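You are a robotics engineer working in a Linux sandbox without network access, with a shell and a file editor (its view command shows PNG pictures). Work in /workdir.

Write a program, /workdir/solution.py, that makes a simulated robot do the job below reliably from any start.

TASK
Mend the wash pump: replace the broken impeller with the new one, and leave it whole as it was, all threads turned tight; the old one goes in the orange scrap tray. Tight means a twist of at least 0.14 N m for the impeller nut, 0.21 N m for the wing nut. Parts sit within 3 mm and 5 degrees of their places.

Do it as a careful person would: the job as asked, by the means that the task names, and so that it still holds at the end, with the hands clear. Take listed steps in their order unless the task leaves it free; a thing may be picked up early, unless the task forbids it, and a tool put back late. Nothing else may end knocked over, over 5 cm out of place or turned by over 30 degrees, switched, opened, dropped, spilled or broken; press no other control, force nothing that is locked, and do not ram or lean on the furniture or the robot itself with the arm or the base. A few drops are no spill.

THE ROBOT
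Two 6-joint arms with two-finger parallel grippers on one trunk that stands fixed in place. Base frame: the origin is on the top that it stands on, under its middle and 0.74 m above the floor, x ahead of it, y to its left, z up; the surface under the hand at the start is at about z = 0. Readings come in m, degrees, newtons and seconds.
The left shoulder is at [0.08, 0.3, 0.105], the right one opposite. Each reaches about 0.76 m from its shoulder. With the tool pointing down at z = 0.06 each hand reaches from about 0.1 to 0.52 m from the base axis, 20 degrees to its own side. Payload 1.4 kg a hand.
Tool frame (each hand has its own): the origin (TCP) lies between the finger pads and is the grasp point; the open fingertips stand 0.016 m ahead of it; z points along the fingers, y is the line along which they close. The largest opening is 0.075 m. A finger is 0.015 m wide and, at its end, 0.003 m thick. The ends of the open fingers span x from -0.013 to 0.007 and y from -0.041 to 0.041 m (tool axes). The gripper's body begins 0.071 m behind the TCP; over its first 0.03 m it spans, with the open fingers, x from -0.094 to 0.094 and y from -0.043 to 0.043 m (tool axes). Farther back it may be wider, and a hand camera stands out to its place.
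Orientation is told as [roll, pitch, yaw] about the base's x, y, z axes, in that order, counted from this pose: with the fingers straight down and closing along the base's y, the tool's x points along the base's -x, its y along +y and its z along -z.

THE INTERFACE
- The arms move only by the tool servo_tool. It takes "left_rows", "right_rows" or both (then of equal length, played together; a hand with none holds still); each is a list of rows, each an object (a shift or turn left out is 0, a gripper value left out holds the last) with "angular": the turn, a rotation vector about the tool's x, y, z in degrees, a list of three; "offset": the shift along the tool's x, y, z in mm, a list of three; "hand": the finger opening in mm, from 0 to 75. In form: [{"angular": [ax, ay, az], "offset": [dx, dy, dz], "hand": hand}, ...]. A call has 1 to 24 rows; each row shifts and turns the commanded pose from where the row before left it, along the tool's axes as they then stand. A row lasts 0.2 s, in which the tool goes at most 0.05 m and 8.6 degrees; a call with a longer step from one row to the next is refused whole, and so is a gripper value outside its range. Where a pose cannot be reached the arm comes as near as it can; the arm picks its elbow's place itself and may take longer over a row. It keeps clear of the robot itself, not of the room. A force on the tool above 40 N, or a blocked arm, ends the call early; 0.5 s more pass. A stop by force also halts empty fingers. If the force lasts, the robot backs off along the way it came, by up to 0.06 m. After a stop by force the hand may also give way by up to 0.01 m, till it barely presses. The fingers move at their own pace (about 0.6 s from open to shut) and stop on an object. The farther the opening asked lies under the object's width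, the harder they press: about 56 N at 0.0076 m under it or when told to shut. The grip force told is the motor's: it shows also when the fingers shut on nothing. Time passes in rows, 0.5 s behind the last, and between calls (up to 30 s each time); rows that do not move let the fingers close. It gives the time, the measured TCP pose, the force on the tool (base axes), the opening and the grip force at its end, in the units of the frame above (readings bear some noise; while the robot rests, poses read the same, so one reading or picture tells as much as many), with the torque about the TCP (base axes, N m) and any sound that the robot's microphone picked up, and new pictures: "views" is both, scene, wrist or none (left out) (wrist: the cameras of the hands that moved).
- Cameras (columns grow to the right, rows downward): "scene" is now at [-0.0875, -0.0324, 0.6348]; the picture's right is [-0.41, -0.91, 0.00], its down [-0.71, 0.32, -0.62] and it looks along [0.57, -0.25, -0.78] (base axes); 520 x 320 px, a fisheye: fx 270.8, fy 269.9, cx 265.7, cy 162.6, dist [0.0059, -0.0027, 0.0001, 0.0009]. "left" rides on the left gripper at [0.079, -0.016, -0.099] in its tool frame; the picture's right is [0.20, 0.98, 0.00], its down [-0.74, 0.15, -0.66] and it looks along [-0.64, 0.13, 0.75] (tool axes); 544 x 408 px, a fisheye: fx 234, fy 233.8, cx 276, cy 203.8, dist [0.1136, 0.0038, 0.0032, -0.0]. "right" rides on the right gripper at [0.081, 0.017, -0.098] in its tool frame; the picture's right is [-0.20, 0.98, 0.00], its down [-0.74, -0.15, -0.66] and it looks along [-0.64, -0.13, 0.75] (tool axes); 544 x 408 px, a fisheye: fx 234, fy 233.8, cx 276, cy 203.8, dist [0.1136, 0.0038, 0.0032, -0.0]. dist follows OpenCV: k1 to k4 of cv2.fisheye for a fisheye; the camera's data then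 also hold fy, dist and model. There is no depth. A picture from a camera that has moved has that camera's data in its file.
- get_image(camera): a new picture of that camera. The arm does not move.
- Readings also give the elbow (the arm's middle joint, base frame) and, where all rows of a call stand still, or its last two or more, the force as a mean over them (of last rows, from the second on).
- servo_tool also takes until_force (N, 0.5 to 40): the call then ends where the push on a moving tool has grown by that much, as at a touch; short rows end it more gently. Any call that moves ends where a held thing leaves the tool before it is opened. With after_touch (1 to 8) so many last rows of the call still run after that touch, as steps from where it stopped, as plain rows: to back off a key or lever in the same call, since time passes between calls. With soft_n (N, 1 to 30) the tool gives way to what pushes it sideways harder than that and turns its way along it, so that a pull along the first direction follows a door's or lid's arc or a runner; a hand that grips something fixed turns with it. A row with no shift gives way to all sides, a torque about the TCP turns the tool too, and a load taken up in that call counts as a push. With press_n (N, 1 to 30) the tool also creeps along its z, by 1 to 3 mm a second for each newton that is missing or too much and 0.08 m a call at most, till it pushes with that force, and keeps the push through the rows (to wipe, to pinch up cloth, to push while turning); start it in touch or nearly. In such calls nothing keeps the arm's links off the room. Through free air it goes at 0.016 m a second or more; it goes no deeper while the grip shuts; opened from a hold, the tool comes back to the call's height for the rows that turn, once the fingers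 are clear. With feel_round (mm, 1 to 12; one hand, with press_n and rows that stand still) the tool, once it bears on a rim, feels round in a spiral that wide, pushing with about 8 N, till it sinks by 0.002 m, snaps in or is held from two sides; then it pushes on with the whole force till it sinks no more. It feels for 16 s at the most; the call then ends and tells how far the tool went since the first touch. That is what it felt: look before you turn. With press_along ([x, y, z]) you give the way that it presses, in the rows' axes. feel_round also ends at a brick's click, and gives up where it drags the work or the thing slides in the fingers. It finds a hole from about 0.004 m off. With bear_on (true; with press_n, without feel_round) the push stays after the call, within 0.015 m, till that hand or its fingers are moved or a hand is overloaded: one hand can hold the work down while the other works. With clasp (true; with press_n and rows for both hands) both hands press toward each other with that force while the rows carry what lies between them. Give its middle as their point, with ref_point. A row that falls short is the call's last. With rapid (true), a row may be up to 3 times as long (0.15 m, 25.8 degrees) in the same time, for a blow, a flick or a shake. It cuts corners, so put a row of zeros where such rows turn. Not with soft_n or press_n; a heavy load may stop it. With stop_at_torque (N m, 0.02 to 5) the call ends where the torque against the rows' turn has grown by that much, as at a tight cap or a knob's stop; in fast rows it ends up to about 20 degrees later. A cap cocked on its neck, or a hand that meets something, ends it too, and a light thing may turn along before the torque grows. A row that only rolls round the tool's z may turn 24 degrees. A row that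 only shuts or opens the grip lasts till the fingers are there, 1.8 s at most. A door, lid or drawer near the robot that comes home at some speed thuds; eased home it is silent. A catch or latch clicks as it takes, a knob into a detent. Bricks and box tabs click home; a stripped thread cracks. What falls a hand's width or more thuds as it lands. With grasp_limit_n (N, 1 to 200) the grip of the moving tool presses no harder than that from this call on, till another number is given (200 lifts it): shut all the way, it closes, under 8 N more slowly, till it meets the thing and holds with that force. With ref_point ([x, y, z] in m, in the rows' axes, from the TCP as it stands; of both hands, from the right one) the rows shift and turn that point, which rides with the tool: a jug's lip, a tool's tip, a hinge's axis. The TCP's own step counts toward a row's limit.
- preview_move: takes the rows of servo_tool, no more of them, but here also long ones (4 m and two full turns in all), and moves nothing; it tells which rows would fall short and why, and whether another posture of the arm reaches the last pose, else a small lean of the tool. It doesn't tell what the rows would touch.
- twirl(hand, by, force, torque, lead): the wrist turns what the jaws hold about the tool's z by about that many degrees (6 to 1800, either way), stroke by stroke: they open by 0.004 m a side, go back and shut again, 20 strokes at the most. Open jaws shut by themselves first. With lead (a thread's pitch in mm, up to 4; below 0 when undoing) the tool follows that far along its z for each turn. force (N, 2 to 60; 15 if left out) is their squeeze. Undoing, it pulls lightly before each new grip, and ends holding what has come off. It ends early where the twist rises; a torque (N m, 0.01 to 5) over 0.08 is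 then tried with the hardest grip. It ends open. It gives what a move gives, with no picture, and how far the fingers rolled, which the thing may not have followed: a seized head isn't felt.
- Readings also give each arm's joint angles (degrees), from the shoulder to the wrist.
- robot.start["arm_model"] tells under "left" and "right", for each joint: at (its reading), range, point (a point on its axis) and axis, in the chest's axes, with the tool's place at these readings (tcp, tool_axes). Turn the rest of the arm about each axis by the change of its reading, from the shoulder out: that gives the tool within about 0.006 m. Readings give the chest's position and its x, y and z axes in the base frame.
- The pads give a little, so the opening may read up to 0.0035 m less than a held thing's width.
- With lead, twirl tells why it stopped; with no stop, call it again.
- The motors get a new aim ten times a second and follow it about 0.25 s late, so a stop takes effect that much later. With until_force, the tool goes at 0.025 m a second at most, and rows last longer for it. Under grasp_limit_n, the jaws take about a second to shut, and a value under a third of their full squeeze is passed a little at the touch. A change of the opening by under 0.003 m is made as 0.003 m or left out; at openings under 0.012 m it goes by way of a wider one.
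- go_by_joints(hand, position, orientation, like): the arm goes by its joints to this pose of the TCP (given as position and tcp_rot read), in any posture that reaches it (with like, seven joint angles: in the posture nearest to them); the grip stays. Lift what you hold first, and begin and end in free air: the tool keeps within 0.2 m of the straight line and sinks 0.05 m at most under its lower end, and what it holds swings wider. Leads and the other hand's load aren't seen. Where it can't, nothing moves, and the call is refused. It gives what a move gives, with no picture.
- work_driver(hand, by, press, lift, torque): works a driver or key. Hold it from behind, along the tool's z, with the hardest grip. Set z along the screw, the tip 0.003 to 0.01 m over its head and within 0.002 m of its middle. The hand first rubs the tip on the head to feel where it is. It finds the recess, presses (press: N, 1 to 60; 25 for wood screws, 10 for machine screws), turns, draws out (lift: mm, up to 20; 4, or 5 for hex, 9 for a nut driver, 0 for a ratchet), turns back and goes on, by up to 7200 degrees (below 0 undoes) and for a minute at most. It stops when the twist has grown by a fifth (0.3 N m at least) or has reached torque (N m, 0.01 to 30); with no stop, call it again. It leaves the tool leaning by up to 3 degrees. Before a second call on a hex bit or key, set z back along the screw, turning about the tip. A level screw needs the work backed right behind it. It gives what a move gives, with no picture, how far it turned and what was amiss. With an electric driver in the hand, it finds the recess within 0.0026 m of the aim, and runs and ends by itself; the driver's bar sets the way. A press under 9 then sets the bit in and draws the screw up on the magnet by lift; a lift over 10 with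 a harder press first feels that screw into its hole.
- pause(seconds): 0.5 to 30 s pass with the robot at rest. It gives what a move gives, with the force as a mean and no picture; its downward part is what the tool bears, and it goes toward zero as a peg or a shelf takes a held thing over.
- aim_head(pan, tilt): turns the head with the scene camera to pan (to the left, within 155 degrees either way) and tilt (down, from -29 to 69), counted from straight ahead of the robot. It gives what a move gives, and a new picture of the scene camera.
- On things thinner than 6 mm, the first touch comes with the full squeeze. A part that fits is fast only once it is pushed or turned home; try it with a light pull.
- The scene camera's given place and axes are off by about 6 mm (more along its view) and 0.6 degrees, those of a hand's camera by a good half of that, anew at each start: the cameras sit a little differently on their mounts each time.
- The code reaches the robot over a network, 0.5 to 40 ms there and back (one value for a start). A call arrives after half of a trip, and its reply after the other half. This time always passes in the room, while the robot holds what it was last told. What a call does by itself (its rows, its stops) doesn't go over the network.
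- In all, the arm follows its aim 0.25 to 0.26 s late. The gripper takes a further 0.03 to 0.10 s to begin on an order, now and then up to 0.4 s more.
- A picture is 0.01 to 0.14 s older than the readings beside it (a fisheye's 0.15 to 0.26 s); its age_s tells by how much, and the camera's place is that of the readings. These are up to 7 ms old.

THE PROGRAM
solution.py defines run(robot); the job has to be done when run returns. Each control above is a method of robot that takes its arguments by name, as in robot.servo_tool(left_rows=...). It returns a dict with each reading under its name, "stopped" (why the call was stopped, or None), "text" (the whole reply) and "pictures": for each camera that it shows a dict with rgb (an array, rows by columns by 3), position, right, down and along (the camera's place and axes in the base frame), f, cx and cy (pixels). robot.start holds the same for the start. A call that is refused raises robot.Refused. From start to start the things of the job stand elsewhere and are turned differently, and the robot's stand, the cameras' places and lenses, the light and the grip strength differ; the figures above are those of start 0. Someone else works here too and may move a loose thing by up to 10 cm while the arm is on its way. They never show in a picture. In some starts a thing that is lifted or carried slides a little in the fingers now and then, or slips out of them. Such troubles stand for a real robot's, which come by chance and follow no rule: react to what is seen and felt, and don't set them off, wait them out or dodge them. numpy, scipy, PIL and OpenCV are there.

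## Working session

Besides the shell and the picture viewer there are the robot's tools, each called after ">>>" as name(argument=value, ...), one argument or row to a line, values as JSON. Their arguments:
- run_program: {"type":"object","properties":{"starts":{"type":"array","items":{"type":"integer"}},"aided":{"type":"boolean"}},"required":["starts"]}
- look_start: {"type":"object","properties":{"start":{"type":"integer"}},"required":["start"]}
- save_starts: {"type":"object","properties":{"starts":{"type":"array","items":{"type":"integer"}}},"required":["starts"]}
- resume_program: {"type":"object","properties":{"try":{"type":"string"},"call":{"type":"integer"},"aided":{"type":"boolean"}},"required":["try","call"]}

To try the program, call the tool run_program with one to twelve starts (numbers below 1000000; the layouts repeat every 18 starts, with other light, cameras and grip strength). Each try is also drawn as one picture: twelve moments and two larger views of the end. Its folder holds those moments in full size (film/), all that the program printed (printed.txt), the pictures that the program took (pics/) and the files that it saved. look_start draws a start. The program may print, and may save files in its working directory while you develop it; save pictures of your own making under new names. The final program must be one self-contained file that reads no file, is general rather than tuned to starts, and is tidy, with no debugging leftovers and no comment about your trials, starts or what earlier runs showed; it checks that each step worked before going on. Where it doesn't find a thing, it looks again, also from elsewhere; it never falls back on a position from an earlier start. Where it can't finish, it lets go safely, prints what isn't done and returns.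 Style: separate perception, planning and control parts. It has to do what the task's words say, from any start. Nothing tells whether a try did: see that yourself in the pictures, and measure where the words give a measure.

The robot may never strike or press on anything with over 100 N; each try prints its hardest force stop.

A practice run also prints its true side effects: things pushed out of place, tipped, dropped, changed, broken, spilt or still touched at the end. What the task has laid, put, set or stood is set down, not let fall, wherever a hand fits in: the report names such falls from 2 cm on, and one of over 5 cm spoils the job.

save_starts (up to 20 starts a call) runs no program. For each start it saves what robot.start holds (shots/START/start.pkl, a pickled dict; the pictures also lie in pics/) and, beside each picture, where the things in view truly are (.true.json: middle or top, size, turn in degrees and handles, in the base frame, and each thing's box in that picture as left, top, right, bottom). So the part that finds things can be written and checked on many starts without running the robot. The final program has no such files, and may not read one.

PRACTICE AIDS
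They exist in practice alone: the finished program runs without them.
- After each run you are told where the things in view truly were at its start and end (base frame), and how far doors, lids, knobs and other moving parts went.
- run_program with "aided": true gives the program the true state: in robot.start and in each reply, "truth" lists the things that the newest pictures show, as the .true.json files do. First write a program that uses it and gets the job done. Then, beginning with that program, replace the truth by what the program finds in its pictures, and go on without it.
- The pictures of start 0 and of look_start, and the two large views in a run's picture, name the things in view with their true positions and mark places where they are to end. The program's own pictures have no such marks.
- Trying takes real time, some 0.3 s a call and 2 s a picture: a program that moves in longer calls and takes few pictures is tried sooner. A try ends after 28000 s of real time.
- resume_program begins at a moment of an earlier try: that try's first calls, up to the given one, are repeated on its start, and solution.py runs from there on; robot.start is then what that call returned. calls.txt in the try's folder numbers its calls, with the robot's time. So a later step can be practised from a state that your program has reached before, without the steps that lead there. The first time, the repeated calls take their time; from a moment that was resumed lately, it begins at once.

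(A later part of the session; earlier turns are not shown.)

```bash
cd /workdir; cat src/c_parts.py src/j_nuts.py; cat mk.sh dev/fakeall.sh
```

```text
# ======================================================================================
# Perception: the parts, each in a frame under the middle of its foot
# ======================================================================================

BOARD = 8.0           # the parts board's top, above the robot's base
BOARD_WARMTH = 0.08   # log(red / blue) of its green
GREEN = 0.06          # log(green / the brighter of red and blue) is above this on the board
TRAY_FLOOR = 4.0      # above the tray's foot
PLATE = 66.0          # this and the heights below are above the motor's foot
IMPELLER_SEAT = 70.0
CAP_SEAT = 83.0
SHAFT_TOP = 94.0
WING_SEAT = 102.0
STUD_TOP = 113.0
THREAD = 6.0          # a nut leaves its thread this far above its seat; the pitch is 1 mm
WING_LAG = 18.0       # fingers on a wing nut's hub bear on its wings when turned this far from them
STUDS = [60.0 * direction(angle) for angle in (0, 125, -125)]


def motor_shape():
    shape = Shape().ring(72, 64.8, 90).ring(72, 59.6, 60).tube(71.6, 59.9, 64.5).ring(40.55, 69.3, 48, bulge=1.4)
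    shape.block(box_corners((-60, 60), (-60, 60), (0, 3))).block(box_corners((-40, 40), (-55, 55), (0, 55)))
    for stud in map(pose, STUDS):
        shape.tube(2.64, 68, 101, 8, frame=stud).tube(3.1, 102, 108, 2, frame=stud)
        shape.tube(2.1, 108.5, STUD_TOP, 2, frame=stud).ring(1.95, 113.4, 8, frame=stud)
    return shape.tube(3.1, PLATE, SHAFT_TOP)


def housing_shape():
    shape = Shape().ring(47.08, 36.3, 72).tube(47, 0, 36, 5)
    shape.ring(18.76, 60, 48, -1).ring(22.55, 60.25, 40).tube(22.2, 36, 55, 3, bore=18.8).tube(22, 55, 60, bore=18.8)
    spout = pose((0, 0, 18.4), turn((0, -90, 0)))
    shape.tube(13, 47, 74, 8, frame=spout).tube(13.5, 74, 81.4, frame=spout).ring(12.45, 81.7, 20, frame=spout)
    for stud in map(pose, STUDS):
        shape.tube(8.65, 0, 36, 5, frame=stud).ring(8.6, 36.3, 16, 1, frame=stud)
    return shape


def guide_ring_shape():
    shape = Shape().ring(38.07, 21.4, 72).tube(37.8, 0, 21.2, 3, bore=13.6)
    return shape.ring(17.47, 34.25, 40).tube(17.3, 21.2, 34, 2, bore=13.6).ring(13.34, 34, 32, -1)


def impeller_shape():
    shape = Shape().ring(25.5, 1.4, 60, bulge=1.8).tube(26.5, 0, 2.9)
    return shape.ring(8.06, 13, 24, 1).tube(7.9, 0, 12.8).ring(4.1, 12.9, 20, -1)


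def cap_shape():
    shape = Shape().ring(11, -0.2, 30).ring(11.06, 13.6, 36).ring(9.85, 15.3, 30).ring(3.3, -0.1, 16, -1)
    return shape.tube(11.05, 0.6, 13.4, 5).tube(9.3, 0, 15)


def wing_nut_shape():
    wing = Shape().outline(np.array([(11, -1.8, 20.3), (16.1, -1.8, 19.15), (16.1, 1.8, 19.15), (11, 1.8, 20.3)]), 3)
    for y in (-1.8, 1.8):
        wing.line((6.9, y, 13.2), (11, y, 20.3), 4).line((12.8, y, 6.8), (16.1, y, 19.15), 5)
        wing.line((7.5, y, 3.6), (12.8, y, 6.8), 3)
    wing.block([(x, y, z) for x, z in ((6, 4), (6, 10.5), (11.3, 19.7), (15.6, 18.7), (11.8, 5)) for y in (-1.7, 1.7)])
    hub = Shape().ring(7.45, 13.2, 20).ring(3.1, 12.6, 10, -1).ring(7.55, 0.4, 20).tube(7.3, 0.3, 12.7)
    return hub.add(wing).add(wing, upright(0, 0, 0, 180))


def tray_shape():
    shape = Shape().block(box_corners((-53, 53), (-53, 53), (0, TRAY_FLOOR - 0.5)))
    wall = Shape().line((55, -44, 21), (55, 44, 21), 16).line((54.4, -44, 1), (54.4, 44, 1), 16)
    wall.line((52.3, -44, 21), (52.3, 44, 21), 6).block(box_corners((52.5, 54.2), (-52, 52), (1.5, 20.5)))
    for yaw in (0, 90, 180, 270):
        shape.add(wall, upright(0, 0, 0, yaw))
    return shape


@dataclass(frozen=True, eq=False)
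class Kind:
    """What a part looks like and how it is held."""

    name: str
    shape: Shape
    radius: float            # of the room it needs on the board
    height: float
    period: float            # the turn after which it looks the same; 0 if it is round
    face: tuple              # radius and height of a ring, where its colour is judged
    warmth: tuple            # the range of log(red / blue) there
    tips: float = 0.0        # how far above its foot the fingertips hold it
    width: float = 0.0       # the opening that is read when it is held
    gape: float = 0.0        # the opening with which the fingers come
    entry: float = 0.0       # how far above its seat it begins to be guided
    tight: float = 0.0       # the torque from which it is tight; 0 if it has no thread
    tumbles: tuple = ()      # the poses over a spot on the ground in which it may lie after a fall
    greenest: float = GREEN  # shiny metal mirrors the board


def tumbled(height, tilt, middle, roll=0.0):
    """A part rolled about its axis and tilted, with a point of its axis at some height over the origin."""
    return pose(height * UP, turn((tilt, 0, 0))) @ upright(0, 0, -middle, roll)


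MOTOR = Kind('motor', motor_shape(), 86, STUD_TOP, 360, (52, PLATE), (-0.6, 0.8))
TRAY = Kind('scrap tray', tray_shape(), 78, 22, 90, (42, TRAY_FLOOR), (0.42, 9))
HOUSING = Kind('housing', housing_shape(), 82, 60, 360, (35, 36), (-0.5, 0.7), 40, 43.9, 70, STUD_TOP - PLATE)
GUIDE_RING = Kind('guide ring', guide_ring_shape(), 38, 34, 0, (28, 22), (-9, -0.05), 25.5, 33.5, 58, 16)
OLD_IMPELLER = Kind('old impeller', impeller_shape(), 27, 13, 0, (19, 4), (0.4, 9), 0.6, 52.9, 70, 24)
NEW_IMPELLER = Kind('new impeller', impeller_shape(), 27, 13, 0, (19, 4), (-0.4, 0.55), 0.6, 52.9, 70, 24)
CAP = Kind('impeller nut', cap_shape(), 11, 15, 0, (6, 11), (0.5, 9), 3, 21, 44, 11, 0.14,
           (tumbled(11, 90, 7.5), tumbled(7.5, 180, 7.5)), 0.1)
WING_NUT = Kind('wing nut', wing_nut_shape(), 16, 20, 180, (5.3, 11), (-0.7, 0.9), 3.5, 13.4, 42, 11, 0.21,
                (tumbled(7.5, 90, 10, -15), tumbled(7.5, 90, 10, 15)), 0.17)


def finger_edges(opening, eye):
    """The edges of the two fingers that a hand camera at `eye` sees against the background."""
    shape = Shape()
    for side in (-1, 1):
        def at(z, width, x=None):
            return (5.39 + 0.0071 * (16 - z) if x is None else x), side * (opening / 2 + width), z

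        if side * eye[1] > 0:
            outer = at(14, 3.02), at(-12.95, 7.32), at(-50, 22.03)
        else:
            outer = at(14, 2.69), at(-12.18, 7.62), at(-44, 21.21)
        shape.line(*outer[:2], 10).line(*outer[1:], 16).line(at(16, 0.8, 4.47), at(16, 1.2, 4.47), 2)
        if side * eye[1] < opening / 2 - 3:
            shape.line(at(4, 0.92, -20.5), at(-31, 0.92, -40.8), 20)
        elif side * eye[1] > opening / 2 + 3:
            shape.line(at(9, 0.92), at(-35, 0.92), 20)
    return shape


def gripper_pieces(opening, camera_side):
    """The corners of convex pieces that together hold the gripper, in the tool's frame."""
    knuckle = [(6, 0, -12), (6, 7.6, -12), (-31, 0, -12), (-31, 7.6, -12)]
    tip = [(x, width, 16) for x in (5.5, -13) for width in (0, 3)]
    root = [(7, 0, -66), (7, 25, -66), (7, 24, -50), (-75, 0, -60), (-75, 24, -60)]
    fingers = [np.array([(x, side * (opening / 2 + width), z) for x, width, z in knuckle + end], float)
               for side in (-1, 1) for end in (tip, root)]
    body = box_corners((-94, 8), (-52, 52), (-58, -150))
    rail = box_corners((-70, 8), (-68 * camera_side, 86 * camera_side), (-75, -150))
    camera = box_corners((8, 98), (-8 * camera_side, 48 * camera_side), (-82, -135))
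    return fingers + [body, rail, camera]


@lru_cache(maxsize=None)
def gripper_screen(opening):
    """What the gripper hides from its own camera."""
    shape = Shape()
    for piece in gripper_pieces(opening, 1)[:5]:
        shape.block(piece, 2.0)
    return shape


# ======================================================================================
# Control: turning a nut on the pump
# ======================================================================================

class Spanner:
    """Works a nut half a turn at a time. A twist is the tool's yaw from straight away from its arm."""

    LIGHT = 3.0           # how far under the nut's width the fingers are sent for spinning it
    SNUG = 0.09           # the torque that tells that the nut has come down on its seat
    EXTRA = 0.12          # asked beyond the nut's torque, since the reading includes the wrist's friction

    def __init__(self, world, hand, nut, hold, way):
        self.world, self.hand, self.nut, self.way = world, hand, nut, way
        self.ahead = hand.chain.bearing(nut.position)
        self.usual_hold = self.hold = hold

    @property
    def twist(self):
        return wrap(tool_yaw(self.hand.aimed) - self.ahead)

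    def early(self, twist):
        """Of the twists that are half a turn apart, the one that leaves room for a stroke."""
        return wrap(twist + 16 * self.way, 180) - 16 * self.way

    @property
    def first_twist(self):
        """Where the fingers take hold: for a wing nut, so that they bear on its wings."""
        if self.nut.kind.period:
            return self.early(yaw_of(self.nut.place) + self.way * WING_LAG - self.ahead)
        return -90.0 * self.way

    def pose_at(self, twist, lift=0.0):
        place = self.nut.place
        return raised(place @ upright(0, 0, 0, self.ahead + twist - tool_yaw(place @ self.hold)) @ self.hold, lift)

    def rows_to(self, twist, step, lift=0.0, lead=0.0):
        start = self.twist
        shares = np.linspace(0, 1, max(1, int(np.ceil(abs(twist - start) / step - 0.05))) + 1)[1:]
        poses = [self.pose_at(start + share * (twist - start), lift + share * lead) for share in shares]
        self.hand.trim *= (0, 0, 1, 0, 0, 0)
        return self.hand.rows_through(poses, 40.0, 25.5)

    def turn_to(self, twist, step, hard=False, press=0.0, **options):
        """Shuts on the nut and turns it, following its thread; tells whether it went all the way."""
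        hand, nut, start = self.hand, self.nut, self.twist
        height = np.clip(nut.unwound, 0, THREAD)
        lead = np.clip(nut.unwound + (twist - start) / 360, 0, THREAD) - height
        shut = [] if hand.squeeze > (35 if hard else 5) else [{'hand': 0.0 if hard else nut.kind.width - self.LIGHT}]
        done = hand.play(shut + self.rows_to(twist, step, -press, lead) + [{}], rapid=True, **options)
        nut.unwound += (self.twist - start) / 360
        nut.displace(upright(0, 0, np.clip(nut.unwound, 0, THREAD) - height, self.twist - start))
        return done

    def go_back(self, twist, look=False):
        """Opens and turns the hand alone, for a new stroke."""
        hand, self.hold = self.hand, self.usual_hold
        look = look or np.hypot(*hand.miss[:2]) > 4
        rows = [{'hand': float(self.nut.kind.gape)}] + self.rows_to(twist, 22.5) + [{}] * (1 + look)
        if not hand.play(rows, rapid=True) or np.hypot(*hand.miss[:2]) > 9:
            raise Trouble(f'the fingers have caught on the {self.nut.kind.name}')
        hand.make_up((0, 0, 0.4, 0, 0, 0))
        self.world.pump.loosen((0.15, 0.15, 0, 0, 0, 0.1))
        if look:
            if not self.world.see(hand.look(), self.world.pump):
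                raise Trouble('the pump has shifted')
            hand.move(self.pose_at(twist), trim=True)

    def take_hold(self):
        """Shuts on the nut; where its wings are in the way, tries again a little further round."""
        hand, nut = self.hand, self.nut
        for _ in range(6):
            hand.grip(nut.kind.width - self.LIGHT)
            if hand.holds(nut):
                if nut.kind.period:
                    astray = tool_yaw(hand.aimed) - self.way * WING_LAG - yaw_of(nut.place)
                    nut.displace(upright(0, 0, 0, wrap(astray, 180)))
                return
            if hand.opening < nut.kind.width:
                break
            self.go_back(self.early(self.twist - 30 * self.way))
        hand.grip(nut.kind.gape)
        nut.lost = True
        raise Trouble(f'the fingers do not get hold of the {nut.kind.name}')

    def take_hold_anew(self):
        self.go_back(self.early(self.twist - 30 * self.way))
        self.take_hold()

    def undo(self):
        """Turns the nut off its thread and lifts it off the pin."""
        hand, nut = self.hand, self.nut
        self.take_hold()
        for stroke in range(24):
            seized = nut.unwound < 0.2 or nut.askew
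            self.turn_to(90, 11.25 if seized and stroke == 0 else 22.5, hard=seized)
            if not hand.holds(nut):
                self.take_hold_anew()
                continue
            if nut.unwound > THREAD + 0.25:
                hand.grip(nut.kind.width - 4.5)
                low = hand.place[2, 3]
                if hand.move(self.pose_at(90, nut.kind.entry - THREAD + 4), 1.5, until_force=9):
                    nut.displace(upright(0, 0, hand.place[2, 3] - low))
                    return
                hand.move(self.pose_at(90))
            self.go_back(-90, look=stroke % 4 == 0)
        raise Trouble(f'the {nut.kind.name} does not come off')

    def do_up(self):
        """Turns the nut, which the hand holds on its thread or on the start of it, down to its seat and tight."""
        hand, nut = self.hand, self.nut
        for stroke in range(40):
            starting, ending = nut.unwound > THREAD - 1.4, nut.unwound < 0.7
            step = 11.25 if starting or ending else 22.5
            stopped = not self.turn_to(-90, step, press=1.0 * starting, stop_at_torque=self.SNUG)
            if not hand.holds(nut):
                self.take_hold_anew()
            elif stopped and self.tighten():
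                return
            elif nut.unwound < -2.2:
                break
            elif self.twist < -72:
                self.go_back(self.twist + 180, look=stroke % 4 == 1)
        nut.unwound, nut.askew = THREAD - 2, True
        raise Trouble(f'the {nut.kind.name} has not found its thread')

    def felt_torque(self, count):
        """The torque against doing the nut up, as a mean of some readings."""
        readings = [self.hand.torque[2]]
        for _ in range(count - 1):
            self.hand.play([{}])
            readings.append(self.hand.torque[2])
        return np.mean(readings)

    def tighten(self):
        """Turns the nut by small steps with the hardest grip till it is tight; tells False if it still runs free."""
        nut, target = self.nut, self.nut.kind.tight + self.EXTRA
        torque, free, strained = 0.0, 0.0, 0.0
        while torque < target and free < 30 and strained < 75:
            if self.twist < -100:
                self.go_back(self.twist + 180, look=True)
            step = np.clip(100 * (target - torque) + 1.5, 2.5, 10)
            self.turn_to(self.twist - step, 5, hard=True)
            torque = self.felt_torque(2 if self.hand.torque[2] < target - 0.08 else 4)
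            free, strained = (free + step, strained) if torque < 1.3 * self.SNUG else (0, strained + step)
            if nut.unwound > 2.5 and torque > 2 * self.SNUG:
                nut.askew = True
                raise Trouble(f'the {nut.kind.name} has gone on askew')
        if free >= 30:
            return False
        nut.displace(upright(0, 0, -np.clip(nut.unwound, 0, THREAD)))
        nut.unwound, nut.torque = 0.0, torque
        if torque < target - self.EXTRA / 2:
            raise Trouble(f'the {nut.kind.name} does not get tight')
        return True


#!/bin/bash
# dev build: sources + given dev files
cd /workdir; cat src/*.py "$@" > solution.py; python3 -m py_compile solution.py && wc -l solution.py
#!/bin/bash
cd /workdir
f(){ for n in "$@"; do echo "== $n $(HALT=1 python3 dev/fake.py $n 2>&1 | cut -c1-110 | uniq | tail -4 | tr '\n' '|')"; done; }
(f 0 1 3 4 5 6 12 14 15 > /tmp/fa.txt & f 2 7 8 9 10 11 13 16 17 > /tmp/fb.txt; wait); cat /tmp/fa.txt /tmp/fb.txt
```

```bash
cd /workdir; cat /tmp/d2.py; cat dev/tc.sh; for s in 2 7; do echo "== $s"; grep -nE "INJECTED|TROUBLE|RESULT|salvage|search@" runs/030_start$s/trace.txt | grep -v "guide ring NO" | cut -c1-190 | tail -32; done
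```

```text
import os; os.environ['OMP_NUM_THREADS']='1'
import sys; sys.path.insert(0,'dev')
from tools import *
import numpy as np
np.set_printoptions(precision=1,suppress=True,linewidth=200)
G=env(); G['say']=print
globals().update({k:v for k,v in G.items() if not k.startswith('__') and k not in('picture',)})
job,h,v=at_look(G,'029_start0',458); G['JOB']=job
w=job.world; nut=w.nuts[1]
print([ (n.position,n.lost,n.parent is w.pump) for n in w.nuts], w.pump.position,yaw_of(w.pump.place))
nut.lose(nut.place); job.lookout.pick_out(v,nut,nut.position,0)
P=job.arms.planner; obs=P.obstacles(nut); tool=P.tools[1]
for yaw in yaw_of(nut.place)+np.arange(0,360,30):
    line=f'{wrap(yaw):5.0f}'
    for lean in P.LEANS:
        T=nut.place@salvaging_hold(nut,yaw,lean); pts=gripper_points(42,1); pts=pts[pts[:,2]<8]
        d=obs.distance(carry(T,pts))
        line+=f' | {int(P.can_reach(tool,nut,T))} {d.min():4.0f} z{pts[d.argmin(),2]:4.0f}'
    print(line)
#!/bin/bash
# tc.sh run from_call to_call [width]: a compact trace
awk -v a=$2 -v b=$3 '/^#[0-9]+ /{n=substr($1,2)+0} n>=a&&n<=b' /workdir/runs/$1/trace.txt | grep -v "stopped in row" | sed -E "s/  +/ /g; s/\[ /[/g; s/ \]/]/g; s/\. / /g; s/\.\]/]/g; s/-0([] ])/0\1/g; s/'rapid': True,? ?//; s/'//g; s/\{\}//; s/stop_at_torque/ST/; s/until_force/UF/; s/ col 1.00//; s/ sd\[.*//; s/ \[[0-9]+\] / /; s/ q4 [0-9]+//; s/(lag\[[^]]*\])\[[^]]*\]/\1/; s/ \/ ([0-9.]+) n[0-9]+ d\[[^]]*\]/ \/\1/" | awk '/^ (at|twist) /{printf "%s",$0; next} {printf "\n%s",$0} END{print ""}' | cut -c1-${4:-260}
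== 2
580:   search@444 housing ok [0.88] at [301.6 157.    7.3] yaw -0.8 tilt 0.1 0.7s | true [293. 157.   8.] yaw -90.0 tilt 0
600:!!!!!! TROUBLE <run_path>.Trouble: something is in the way of the housing
616:RESULT housing ok calls 438-474
661:!!!!!! INJECTED DROP guide ring [306.8  62.6 177. ]
663:!!!!!! TROUBLE <run_path>.Trouble: the guide ring has slipped out of the fingers
672:   search@515 guide ring ok [0.76] [] at [460.8  20.6  -1.8] yaw 4.1 tilt 0.6 0.6s | true [459.  25.   0.] yaw -98.0 tilt 0
674:   search@518 guide ring ok [0.9] at [460.2  21.5   0.7] yaw 4.1 tilt 0.1 0.1s | true [459.  25.   0.] yaw -98.0 tilt 0
702:RESULT guide ring ok calls 512-540
717:!!!!!! INJECTED DROP guide ring [346.  202.7 175.2]
719:!!!!!! TROUBLE <run_path>.Trouble: the guide ring has slipped out of the fingers
774:!!!!!! TROUBLE <run_path>.Trouble: the guide ring cannot be found
828:!!!!!! TROUBLE <run_path>.Trouble: the guide ring cannot be found
882:!!!!!! TROUBLE <run_path>.Trouble: the guide ring cannot be found
884:RESULT guide ring FAILED calls 554-717
952:!!!!!! TROUBLE <run_path>.Trouble: the place for the impeller nut is not free
981:!!!!!! INJECTED DROP impeller nut [330.2  97.9 153.7]
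983:!!!!!! TROUBLE <run_path>.Trouble: the impeller nut has slipped out of the fingers
997:   search@799 impeller nut NO [] [] [] [] [] [] at [258.9   0.6  94.8] yaw -0.9 tilt 0.3 4.9s 
1003:   search@802 impeller nut NO [] [] [] [] [] [] at [258.9   0.6  94.8] yaw -0.9 tilt 0.3 4.5s 
1009:   search@805 impeller nut ok TOPPLED [] [] [0.64] [] [] [] at [305.4  86.3  16.5] yaw -56.5 tilt 75.9 9.8s | true [301.  84.   4.] yaw -55.0 tilt 86
1015:   search@808 impeller nut ok TOPPLED [] [] [0.55] [] [] [] at [297.7  82.5  16.8] yaw 128.3 tilt 75.7 5.2s | true [301.  84.   4.] yaw -55.0 tilt 86
1016:   salvage impeller nut: None 1.0s
1017:!!!!!! TROUBLE <run_path>.Trouble: neither hand can take the impeller nut and bring it on
1029:   search@815 impeller nut NO [] [] [] [] [] [] at [259.5   0.7  97.6] yaw -0.8 tilt 0.5 4.9s 
1035:   search@818 impeller nut NO [] [] [] [] [] [] at [259.5   0.7  97.6] yaw -0.8 tilt 0.5 4.7s 
1041:   search@821 impeller nut ok TOPPLED [] [] [0.61] [] [] [] at [308.1  84.7  18.8] yaw -55.4 tilt 81.9 10.2s | true [301.  84.   4.] yaw -55.0 tilt 86
1047:   search@824 impeller nut ok TOPPLED [] [] [0.57] [] [] [] at [299.4  80.2  17.1] yaw 125.5 tilt 75.3 5.1s | true [301.  84.   4.] yaw -55.0 tilt 86 offseat [ 41.  84. -87.]
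1048:   salvage impeller nut: None 1.1s
1049:!!!!!! TROUBLE <run_path>.Trouble: neither hand can take the impeller nut and bring it on
1061:   search@831 impeller nut NO [] [] [] [] [] [] at [257.5   0.4  95.6] yaw -0.8 tilt 0.5 4.7s 
1079:!!!!!! TROUBLE <run_path>.Trouble: the fingers do not get hold of the impeller nut
1082:RESULT impeller nut FAILED calls 793-846
== 7
562:!!!!!! INJECTED DROP housing [240.5 177.2 190.3]
564:!!!!!! TROUBLE <run_path>.Trouble: the housing has slipped out of the fingers
569:   search@439 housing ok [0.84] at [244.5 171.4   7.1] yaw -0.4 tilt 0.2 2.1s | true [238. 172.   8.] yaw -90.0 tilt 0
571:   search@442 housing ok [0.85] at [244.1 171.7   7.2] yaw -0.0 tilt 0.3 0.8s | true [238. 172.   8.] yaw -90.0 tilt 0
598:RESULT housing ok calls 436-463
640:!!!!!! INJECTED DROP guide ring [306.6  87.5 171.9]
642:!!!!!! TROUBLE <run_path>.Trouble: the guide ring has slipped out of the fingers
715:!!!!!! TROUBLE <run_path>.Trouble: the guide ring cannot be found
787:!!!!!! TROUBLE <run_path>.Trouble: the guide ring cannot be found
810:   search@645 guide ring ok [0.58] at [399.6  18.4   7. ] yaw 35.3 tilt 19.6 1.8s | true [385.  18.   8.] yaw 131.0 tilt 180
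882:!!!!!! TROUBLE <run_path>.Trouble: the guide ring cannot be found
884:RESULT guide ring FAILED calls 498-716
977:!!!!!! INJECTED DROP impeller nut [314.8  61.9 151.7]
979:!!!!!! TROUBLE <run_path>.Trouble: the impeller nut has slipped out of the fingers
993:   search@794 impeller nut NO [] [] [] [] [] [] at [259.    0.1  96.5] yaw -0.3 tilt 0.3 4.9s 
1012:!!!!!! TROUBLE <run_path>.Trouble: the fingers do not get hold of the impeller nut
1021:   search@816 impeller nut ok [0.61] [] [] [] [] [] at [325.2  73.2   6.5] yaw -0.3 tilt 2.0 11.8s | true [325.  73.   8.] yaw 99.0 tilt 0
1027:   search@819 impeller nut ok [0.55] [] [] [] [] [] at [325.8  72.9   4.7] yaw -0.8 tilt 4.3 5.2s | true [325.  73.   8.] yaw 99.0 tilt 0
1054:RESULT impeller nut ok calls 788-841
1071:!!!!!! INJECTED DROP impeller nut [328.8  83.5 151.9]
1073:!!!!!! TROUBLE <run_path>.Trouble: the impeller nut has slipped out of the fingers
1082:   search@860 impeller nut ok [0.68] [] [0.45] [] [] [] at [340.2  94.4   5.3] yaw 26.1 tilt 4.1 11.9s | true [340.  95.   8.] yaw 125.0 tilt 0
1088:   search@863 impeller nut ok [0.56] [] [0.44] [] [] [] at [338.8  95.1   8.1] yaw 24.5 tilt 1.1 4.0s | true [340.  95.   8.] yaw 125.0 tilt 0
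1114:RESULT impeller nut ok calls 857-884
1132:!!!!!! INJECTED DROP impeller nut [366.6 152.1 151.4]
1134:!!!!!! TROUBLE <run_path>.Trouble: the impeller nut has slipped out of the fingers
1139:   search@903 impeller nut ok TOPPLED [0.59] [0.67] [] at [387.3 222.9  17.8] yaw -43.7 tilt 90.0 6.6s | true [382. 217.   4.] yaw -44.0 tilt 90
1141:   search@906 impeller nut ok TOPPLED [0.52] [0.63] [] at [387.9 223.5  17.2] yaw -43.9 tilt 89.9 1.0s | true [382. 217.   4.] yaw -44.0 tilt 90
1142:   salvage impeller nut: left yaw 46 (part -44) lean -26 after 26 1.1s
1162:   search@926 impeller nut ok [0.67] [0.51] [] at [310.9 249.1   4.3] yaw 47.4 tilt 3.7 7.4s | true [311. 248.   8.] yaw -108.0 tilt 0
1164:   search@929 impeller nut ok [0.6] [0.45] [] at [311.1 250.5   5.5] yaw 47.5 tilt 2.0 0.9s | true [311. 248.   8.] yaw -108.0 tilt 0
1191:RESULT impeller nut ok calls 900-951
```

```bash
cd /workdir; sed -n 1,75p src/d_vision.py; cat src/h_hand.py
```

```text
# ======================================================================================
# Perception: pictures, and fitting shapes to them
# ======================================================================================

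def camera_pose(picture):
    axes = squared(np.array([picture[key] for key in ('right', 'down', 'along')], float).T)
    return pose(np.array(picture['position']) * 1000, axes)


class View:
    """A fisheye picture, the frame of its camera, and the solids of the robot that stand before it."""

    def __init__(self, picture, camera, screen):
        self.camera, self.screen = camera, screen
        self.focal = np.array([picture['f'], picture.get('fy', picture['f'])])
        self.centre = np.array([picture['cx'], picture['cy']])
        self.warp = np.r_[np.array(picture.get('dist', np.zeros(4)))[::-1], 1.0]
        self.rgb = np.asarray(picture['rgb'])[..., :3]
        self.smooth = cv2.GaussianBlur(self.rgb.astype(np.float32), (0, 0), 0.7)
        self.size = np.array(self.rgb.shape[1::-1])

    def project(self, points):
        """Pixels of points in the camera's frame."""
        radial = np.hypot(points[..., 0], points[..., 1]) + 1e-12
        angle = np.arctan2(radial, points[..., 2])
        scale = angle * np.polyval(self.warp, angle ** 2) / radial
        return points[..., :2] * scale[..., None] * self.focal + self.centre

    def shows(self, points, screen, margin=5):
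        """Which points in the camera's frame are in the picture and not behind the screen."""
        pixels = self.project(points)
        inside = ((pixels > margin) & (pixels < self.size - 1 - margin)).all(-1)
        inside &= np.linalg.norm(pixels - self.centre, axis=-1) < 0.515 * self.size[0]
        inside[inside] = ~screen.hides(points[inside], np.zeros(3))
        return inside

    def colours(self, pixels):
        pixels = np.asarray(pixels, np.float32)
        grid = pixels.reshape(len(pixels), -1, 2)
        values = cv2.remap(self.smooth, grid[..., 0], grid[..., 1], cv2.INTER_LINEAR,
                           borderMode=cv2.BORDER_REPLICATE)
        return values.reshape(pixels.shape[:-1] + (3,))

    @cached_property
    def cast(self):
        """How much warmer than it is the green board looks."""
        red, green, blue = np.log(self.smooth[::3, ::3] + 4).transpose(2, 0, 1)
        excess = red - blue - BOARD_WARMTH
        board = (green - (red + blue) / 2 > 0.17) & (np.abs(excess) < 0.4)
        return np.median(excess[board]) if board.mean() > 0.02 else 0.0

    def tints(self, points):
        """How warm and how green the picture is at points in the camera's frame."""
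        red, green, blue = np.log(self.colours(self.project(points)) + 4).T
        red, blue = red - self.cast / 2, blue + self.cast / 2
        return red - blue, green - np.maximum(red, blue)

    @cached_property
    def strength(self):
        """For each of eight normal directions, a map of how clear an edge is near each pixel."""
        level = cv2.GaussianBlur(self.smooth.mean(2), (0, 0), 2)[..., None] + 30
        across = cv2.Sobel(self.smooth, cv2.CV_32F, 1, 0, scale=0.125) / level
        down = cv2.Sobel(self.smooth, cv2.CV_32F, 0, 1, scale=0.125) / level
        xx, xy, yy = (np.einsum('ijk,ijk->ij', a, b) for a, b in ((across, across), (across, down), (down, down)))
        total = xx + yy + 1e-9
        maps = []
        for angle in np.arange(8) * np.pi / 8:
            cos, sin = float(np.cos(angle)), float(np.sin(angle))
            share = (xx * cos * cos + 2 * xy * cos * sin + yy * sin * sin) / total
            clear = cv2.GaussianBlur(share * share * share * total / (total + 0.06 ** 2), (0, 0), 1.2)
            maps.append(np.pad(clear, Fitter.WIDEST))
        return np.array(maps)


@dataclass
# ======================================================================================
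# Control: the head, and one arm with its gripper and camera. Poses are true ones, not readings.
# ======================================================================================

class Trouble(Exception):
    """A step did not work out."""


class Head:
    def __init__(self, robot, belief):
        self.robot, self.neck = robot, Frame(belief)
        self.camera = Frame(belief, self.neck, np.eye(4), (5, 5, 9, 0.6, 0.6, 0.6))

    def look(self, pan):
        picture = self.robot.aim_head(pan=pan, tilt=62 - abs(pan) / 7)['pictures']['scene']
        self.neck.put(None, camera_pose(picture), (1, 1, 1, 0.1, 0.1, 0.1))
        return View(picture, self.camera, Shape())


class Hand:
    """The aim is the reading that the arm should come to; the command is the aim plus a trim against friction."""

    MOST_ROWS = 24
    MOST_TRIM = np.array([6, 6, 6, 1.5, 1.5, 1.5])

    def __init__(self, robot, side, belief):
        start = robot.start
        chest = pose(np.array(start['chest position']) * 1000, squared(np.array(start['chest axes'], float).T))
        self.robot, self.side = robot, side
        self.chain = Chain(start['arm_model'][side], chest)
        self.tool = ToolFrame(belief, self.chain, 1 if side == 'right' else -1)
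        self.note(start)
        self.aim = self.command = self.reading
        self.trim = np.zeros(6)
        self.mount = inverse(self.reading) @ camera_pose(start['pictures'][side])
        self.camera = Frame(belief, self.tool, self.mount, (3, 3, 4.5, 0.4, 0.4, 0.4))
        self.load = None
        self.still, self.retired = True, False
        self.wary = False         # whether the next way is narrow, or the last one ended on something
        self.gentle = False       # whether the grip's force is limited

    def note(self, reply):
        def value(name):
            return np.array(reply[f'{self.side}_{name}'], float)

        axes = Rotation.from_euler('xyz', value('tcp_rot'), degrees=True).as_matrix() @ TOOL_DOWN
        self.reading = pose(value('position') * 1000, axes)
        self.force = value('mean force' if f'{self.side}_mean force' in reply else 'wrist_force')
        self.torque, self.opening, self.squeeze = value('wrist_torque'), value('opening') * 1000, value('grasp_force')
        self.joint_angles = value('joint angles').tolist()
        self.tool.read(self.reading)

    @property
    def place(self):
        return self.tool.place

    @property
    def aimed(self):
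        """The true pose that the arm was last sent to."""
        return self.tool.place_at(self.chain.solve(self.aim, self.tool.angles))

    @property
    def miss(self):
        """The shift and the turn, in the base's axes, that friction has left between the reading and the aim."""
        return np.r_[self.aim[:3, 3] - self.reading[:3, 3], turn_vector(self.aim[:3, :3] @ self.reading[:3, :3].T)]

    @property
    def points(self):
        """Points all over the gripper and its load, in the tool's frame."""
        points = gripper_points(5 * int(np.ceil(self.opening / 5)), self.tool.camera_side)
        return np.vstack([points, carry(self.load.T, part_points(self.load.kind))]) if self.load else points

    def holds(self, part):
        least, most = (-8, 22) if part.astray else (-2.5, 2.5)
        return self.squeeze > 5 and least < self.opening - part.kind.width < most

    def play(self, rows, **options):
        """Sends rows; tells whether they all ran."""
        for first in range(0, len(rows), self.MOST_ROWS):
            reply = self.robot.servo_tool(**{f'{self.side}_rows': rows[first:first + self.MOST_ROWS]}, **options)
            self.note(reply)
            stopped = reply['stopped'] or 'out of reach' in reply['text']
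            self.still = not stopped and len(rows) > 1 and not rows[-1] and not rows[-2]
            if stopped:
                self.aim = self.command = self.reading
                self.trim = np.zeros(6)
            if self.load and ('left the tool' in (reply['stopped'] or '') or not self.holds(self.load)):
                part, self.load = self.load, None
                part.lose(part.place)
                raise Trouble(f'the {part.kind.name} has slipped out of the fingers')
            if stopped:
                return False
        return True

    def rows_along(self, readings, pace, swing):
        rows = []
        for aim in readings:
            start, goal = self.command, pose(aim[:3, 3] + self.trim[:3], turn(self.trim[3:]) @ aim[:3, :3])
            distance, angle = gap(start, goal)
            count = max(1, int(np.ceil(distance / pace - 1e-6)), int(np.ceil(angle / swing - 1e-6)))
            for number in range(count):
                following = between(start, goal, (number + 1) / count)
                step = step_of(inverse(self.command) @ following)
                rows.append({'offset': step[:3].tolist(), 'angular': step[3:].tolist()})
                self.aim, self.command = aim, following
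        return rows

    def rows_through(self, poses, pace=30.0, swing=8.0):
        """Rows that lead through true poses, leaning a little where the wrist is at its limit."""
        poses = [within_reach(self.tool, T, 0.3, 6) for T in poses]
        if any(T is None for T in poses):
            raise Trouble(f'the {self.side} arm cannot reach there')
        return self.rows_along([self.chain.forward(self.tool.angles_for(T))[0] for T in poses], pace, swing)

    def make_up(self, shares):
        """Adds shares of the miss to the trim, which the next rows bring in."""
        self.trim = np.clip(self.trim + self.miss * shares, -self.MOST_TRIM, self.MOST_TRIM)

    def move(self, T, pace=30.0, trim=False, **options):
        """Goes straight to a pose; with trim it also makes up for its sideways miss so far."""
        if trim:
            self.make_up((0.8, 0.8, 0, 0.8, 0.8, 0.8))
        start = self.aimed
        distance, angle = gap(start, T)
        count = int(np.ceil(max(distance / 30, angle / 7, 0.01)))
        rows = self.rows_through([between(start, T, (n + 1) / count) for n in range(count)], pace, 7.5)
        return self.play(rows + [{}, {}], **options)

    def swing(self, waypoints, opening=None):
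        """Goes through joint angles, each leg straight in the joints."""
        readings, start = [], self.chain.solve(self.aim, self.tool.angles)
        self.anchor()
        for goal in waypoints:
            distance, angle = gap(self.chain.forward(start)[0], self.chain.forward(goal)[0])
            count = int(np.ceil(max(distance / 27, angle / 7.3, np.abs(goal - start).max() / 9, 0.01)))
            readings += [self.chain.forward(start + (goal - start) * (n + 1) / count)[0] for n in range(count)]
            start = goal
        rows = self.rows_along(readings, 40.0, 8.5)
        if opening is not None:
            rows[len(rows) // 2]['hand'] = float(opening)
        self.wary = not self.play(rows + [{}, {}], **({'until_force': 15} if self.wary else {}))
        return not self.wary

    def anchor(self):
        """Tells the robot the aim outright, since the sum of many rows drifts."""
        orientation = Rotation.from_matrix(self.aim[:3, :3] @ TOOL_DOWN).as_euler('xyz', degrees=True)
        self.trim = np.zeros(6)
        with suppress(self.robot.Refused):
            self.note(self.robot.go_by_joints(hand=self.side, position=(self.aim[:3, 3] / 1000).tolist(),
                                              orientation=orientation.tolist(), like=self.joint_angles))
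            self.command = self.aim

    def settle(self, **options):
        """Makes up for what friction leaves between the aim and the reading."""
        for _ in range(2):
            if np.linalg.norm(self.miss[:3]) < 0.6 and np.linalg.norm(self.miss[3:]) < 0.6:
                break
            self.make_up(1)
            self.play(self.rows_along([self.aim], 10, 7.5) + [{}, {}], **options)

    def grip(self, opening):
        options, self.gentle = {'grasp_limit_n': 200} if self.gentle else {}, False
        self.play([{'hand': float(opening)}, {}, {}], **options)

    def pinch(self):
        """Shuts lightly on whatever is between the fingers."""
        self.gentle = True
        self.play([{'hand': 0.0}, {}, {}, {}], grasp_limit_n=16)

    def look(self):
        if not self.still:
            self.play([{}, {}])
        picture = self.robot.get_image(camera=self.side)['pictures'][self.side]
        self.reading = camera_pose(picture) @ inverse(self.mount)
        self.tool.read(self.reading)
        screen = Shape().add(gripper_screen(round(float(self.opening))), inverse(self.camera.T))
        return View(picture, self.camera, screen)


class Arms:
    """Both arms. One works at a time, while the other waits to the side."""

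    WAITING_HEIGHT = 185.0

    def __init__(self, robot, world):
        self.hands = [Hand(robot, side, world.belief) for side in ('left', 'right')]
        self.planner = Planner(world, [hand.tool for hand in self.hands])

    def hand_of(self, tool):
        return next(hand for hand in self.hands if hand.tool is tool)

    def travel(self, hand, T, opening=None):
        """Brings a hand to a pose, leaning as it must, by a clear way."""
        for other in self.hands:
            if other is not hand:
                self.retire(other)
        hand.retired = False
        self.go(hand, T, opening)

    def go(self, hand, T, opening=None):
        goal, points = within_reach(hand.tool, T), hand.points
        if opening is not None:
            points = np.vstack([points, gripper_points(int(opening), hand.tool.camera_side)])
        if goal is None:
            raise Trouble(f'the {hand.side} arm cannot reach there')
        waypoints = self.planner.route(hand.tool, hand.aimed, goal, points)
        if waypoints is None:
            waypoints = self.planner.route(hand.tool, hand.aimed, goal, points, 2)
            hand.wary = hand.wary or waypoints is not None
        if waypoints is None:
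            raise Trouble(f'there is no clear way for the {hand.side} arm')
        if not hand.swing(waypoints, opening):
            raise Trouble(f'the {hand.side} arm was stopped on its way')

    def retire(self, hand):
        if not hand.retired:
            outward = -55 * hand.tool.camera_side
            self.go(hand, down(hand.chain.foot + 260 * direction(outward) + self.WAITING_HEIGHT * UP, outward))
            hand.retired = True

    def rise(self, hand, height):
        """Straight up, for as long as nothing holds the hand back; tells whether it got there."""
        goal = within_reach(hand.tool, raised(hand.aimed, height), 1.0)
        return goal is not None and hand.move(goal, 10, until_force=15)
```

```bash
cd /workdir; dev/tc.sh 030_start7 788 816 200 | grep -E "see|search|TROUBLE" | cut -c1-220; echo; dev/tc.sh 030_start2 793 846 200 | grep -E "see impeller nut|search|TROUBLE" | cut -c1-220; echo; grep -h "see impeller nut" runs/028_start*/trace.txt | awk '{$1=$1};1' | cut -c1-150 | head -60
```

```text
 see@791 motor ok 0.72 n397 d[-0.1 -0.9 -0.1 0 0 0] /0.72 at [259.5 0.1 8] yaw -0.3 tilt 0.0 | true [260 0 8] yaw -90.0 tilt 0
 see@791 impeller nut ok 0.48 n91 d[-0.5 0 -0.6 0 -0.2 0] /0.54 col 0.83 at [259 0.1 96.5] yaw -0.3 tilt 0.3 offseat [-0.47 0.02 5.43] | true [325 73 8] yaw 99.0 tilt 0 offseat [65 73 -83]
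 see@794 motor ok 0.72 n391 d[-0.5 0 0.1 -0.1 0.1 0] /0.72 at [259.5 0.2 8] yaw -0.3 tilt 0.0 | true [260 0 8] yaw -90.0 tilt 0
 see@794 impeller nut NO 0.41 n92 d[0.4 0.4 1.7 -0.2 -0.3 0] /0.46 col 0.88 at [259.4 0.2 97] yaw -0.3 tilt 0.0 offseat [0 0 6] | true [325 73 8] yaw 99.0 tilt 0 offseat [65 73 -83]
 search@794 impeller nut NO [] [] [] [] [] [] at [259 0.1 96.5] yaw -0.3 tilt 0.3 4.9s 
 see@797 motor ok 0.73 n389 d[0.3 0 0.1 0 0 -0.1] /0.74 at [259.5 0.2 8] yaw -0.3 tilt 0.0 | true [260 0 8] yaw -90.0 tilt 0
 see@797 impeller nut ok 0.49 n91 d[0.2 -0.2 1.2 0 -0.2 0] /0.50 col 0.88 at [259.7 0 98.2] yaw -0.3 tilt 0.2 offseat [0.17 -0.18 7.17] | true [325 73 8] yaw 99.0 tilt 0 offseat [65 73 -83]
 see@802 motor ok 0.79 n308 d[-0.7 1.1 0.2 0.1 0.1 0.1] /0.79 at [259.4 0.4 8] yaw -0.3 tilt 0.0 | true [260 0 8] yaw -90.0 tilt 0
 see@804 motor ok 0.77 n288 d[-0.3 0.7 0.2 0 0 0.1] /0.78 at [259.3 0.5 8] yaw -0.3 tilt 0.0 | true [260 0 8] yaw -90.0 tilt 0
!!!!!! TROUBLE <run_path>.Trouble: the fingers do not get hold of the impeller nut
 see@816 motor ok 0.73 n394 d[1.2 0.1 0.1 0 -0.1 0] /0.74 at [259.5 0.5 8] yaw -0.3 tilt 0.0 | true [260 0 8] yaw -90.0 tilt 0
 see@816 impeller nut NO 0.37 n91 d[0.1 -0.5 1.7 0 0 0] /0.44 col 0.83 at [259.5 0.5 97] yaw -0.3 tilt 0.0 offseat [0 0 6] | true [325 73 8] yaw 99.0 tilt 0 offseat [65 73 -83]
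 search@816 impeller nut ok [0.61] [] [] [] [] [] at [325.2 73.2 6.5] yaw -0.3 tilt 2.0 11.8s | true [325 73 8] yaw 99.0 tilt 0

 search@799 impeller nut NO [] [] [] [] [] [] at [258.9 0.6 94.8] yaw -0.9 tilt 0.3 4.9s 
 search@802 impeller nut NO [] [] [] [] [] [] at [258.9 0.6 94.8] yaw -0.9 tilt 0.3 4.5s 
 search@805 impeller nut ok TOPPLED [] [] [0.64] [] [] [] at [305.4 86.3 16.5] yaw -56.5 tilt 75.9 9.8s | true [301 84 4] yaw -55.0 tilt 86
 search@808 impeller nut ok TOPPLED [] [] [0.55] [] [] [] at [297.7 82.5 16.8] yaw 128.3 tilt 75.7 5.2s | true [301 84 4] yaw -55.0 tilt 86
!!!!!! TROUBLE <run_path>.Trouble: neither hand can take the impeller nut and bring it on
 search@815 impeller nut NO [] [] [] [] [] [] at [259.5 0.7 97.6] yaw -0.8 tilt 0.5 4.9s 
 search@818 impeller nut NO [] [] [] [] [] [] at [259.5 0.7 97.6] yaw -0.8 tilt 0.5 4.7s 
 search@821 impeller nut ok TOPPLED [] [] [0.61] [] [] [] at [308.1 84.7 18.8] yaw -55.4 tilt 81.9 10.2s | true [301 84 4] yaw -55.0 tilt 86
 search@824 impeller nut ok TOPPLED [] [] [0.57] [] [] [] at [299.4 80.2 17.1] yaw 125.5 tilt 75.3 5.1s | true [301 84 4] yaw -55.0 tilt 86 offseat [41 84 -87]
!!!!!! TROUBLE <run_path>.Trouble: neither hand can take the impeller nut and bring it on
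 search@831 impeller nut NO [] [] [] [] [] [] at [257.5 0.4 95.6] yaw -0.8 tilt 0.5 4.7s 
!!!!!! TROUBLE <run_path>.Trouble: the fingers do not get hold of the impeller nut
```

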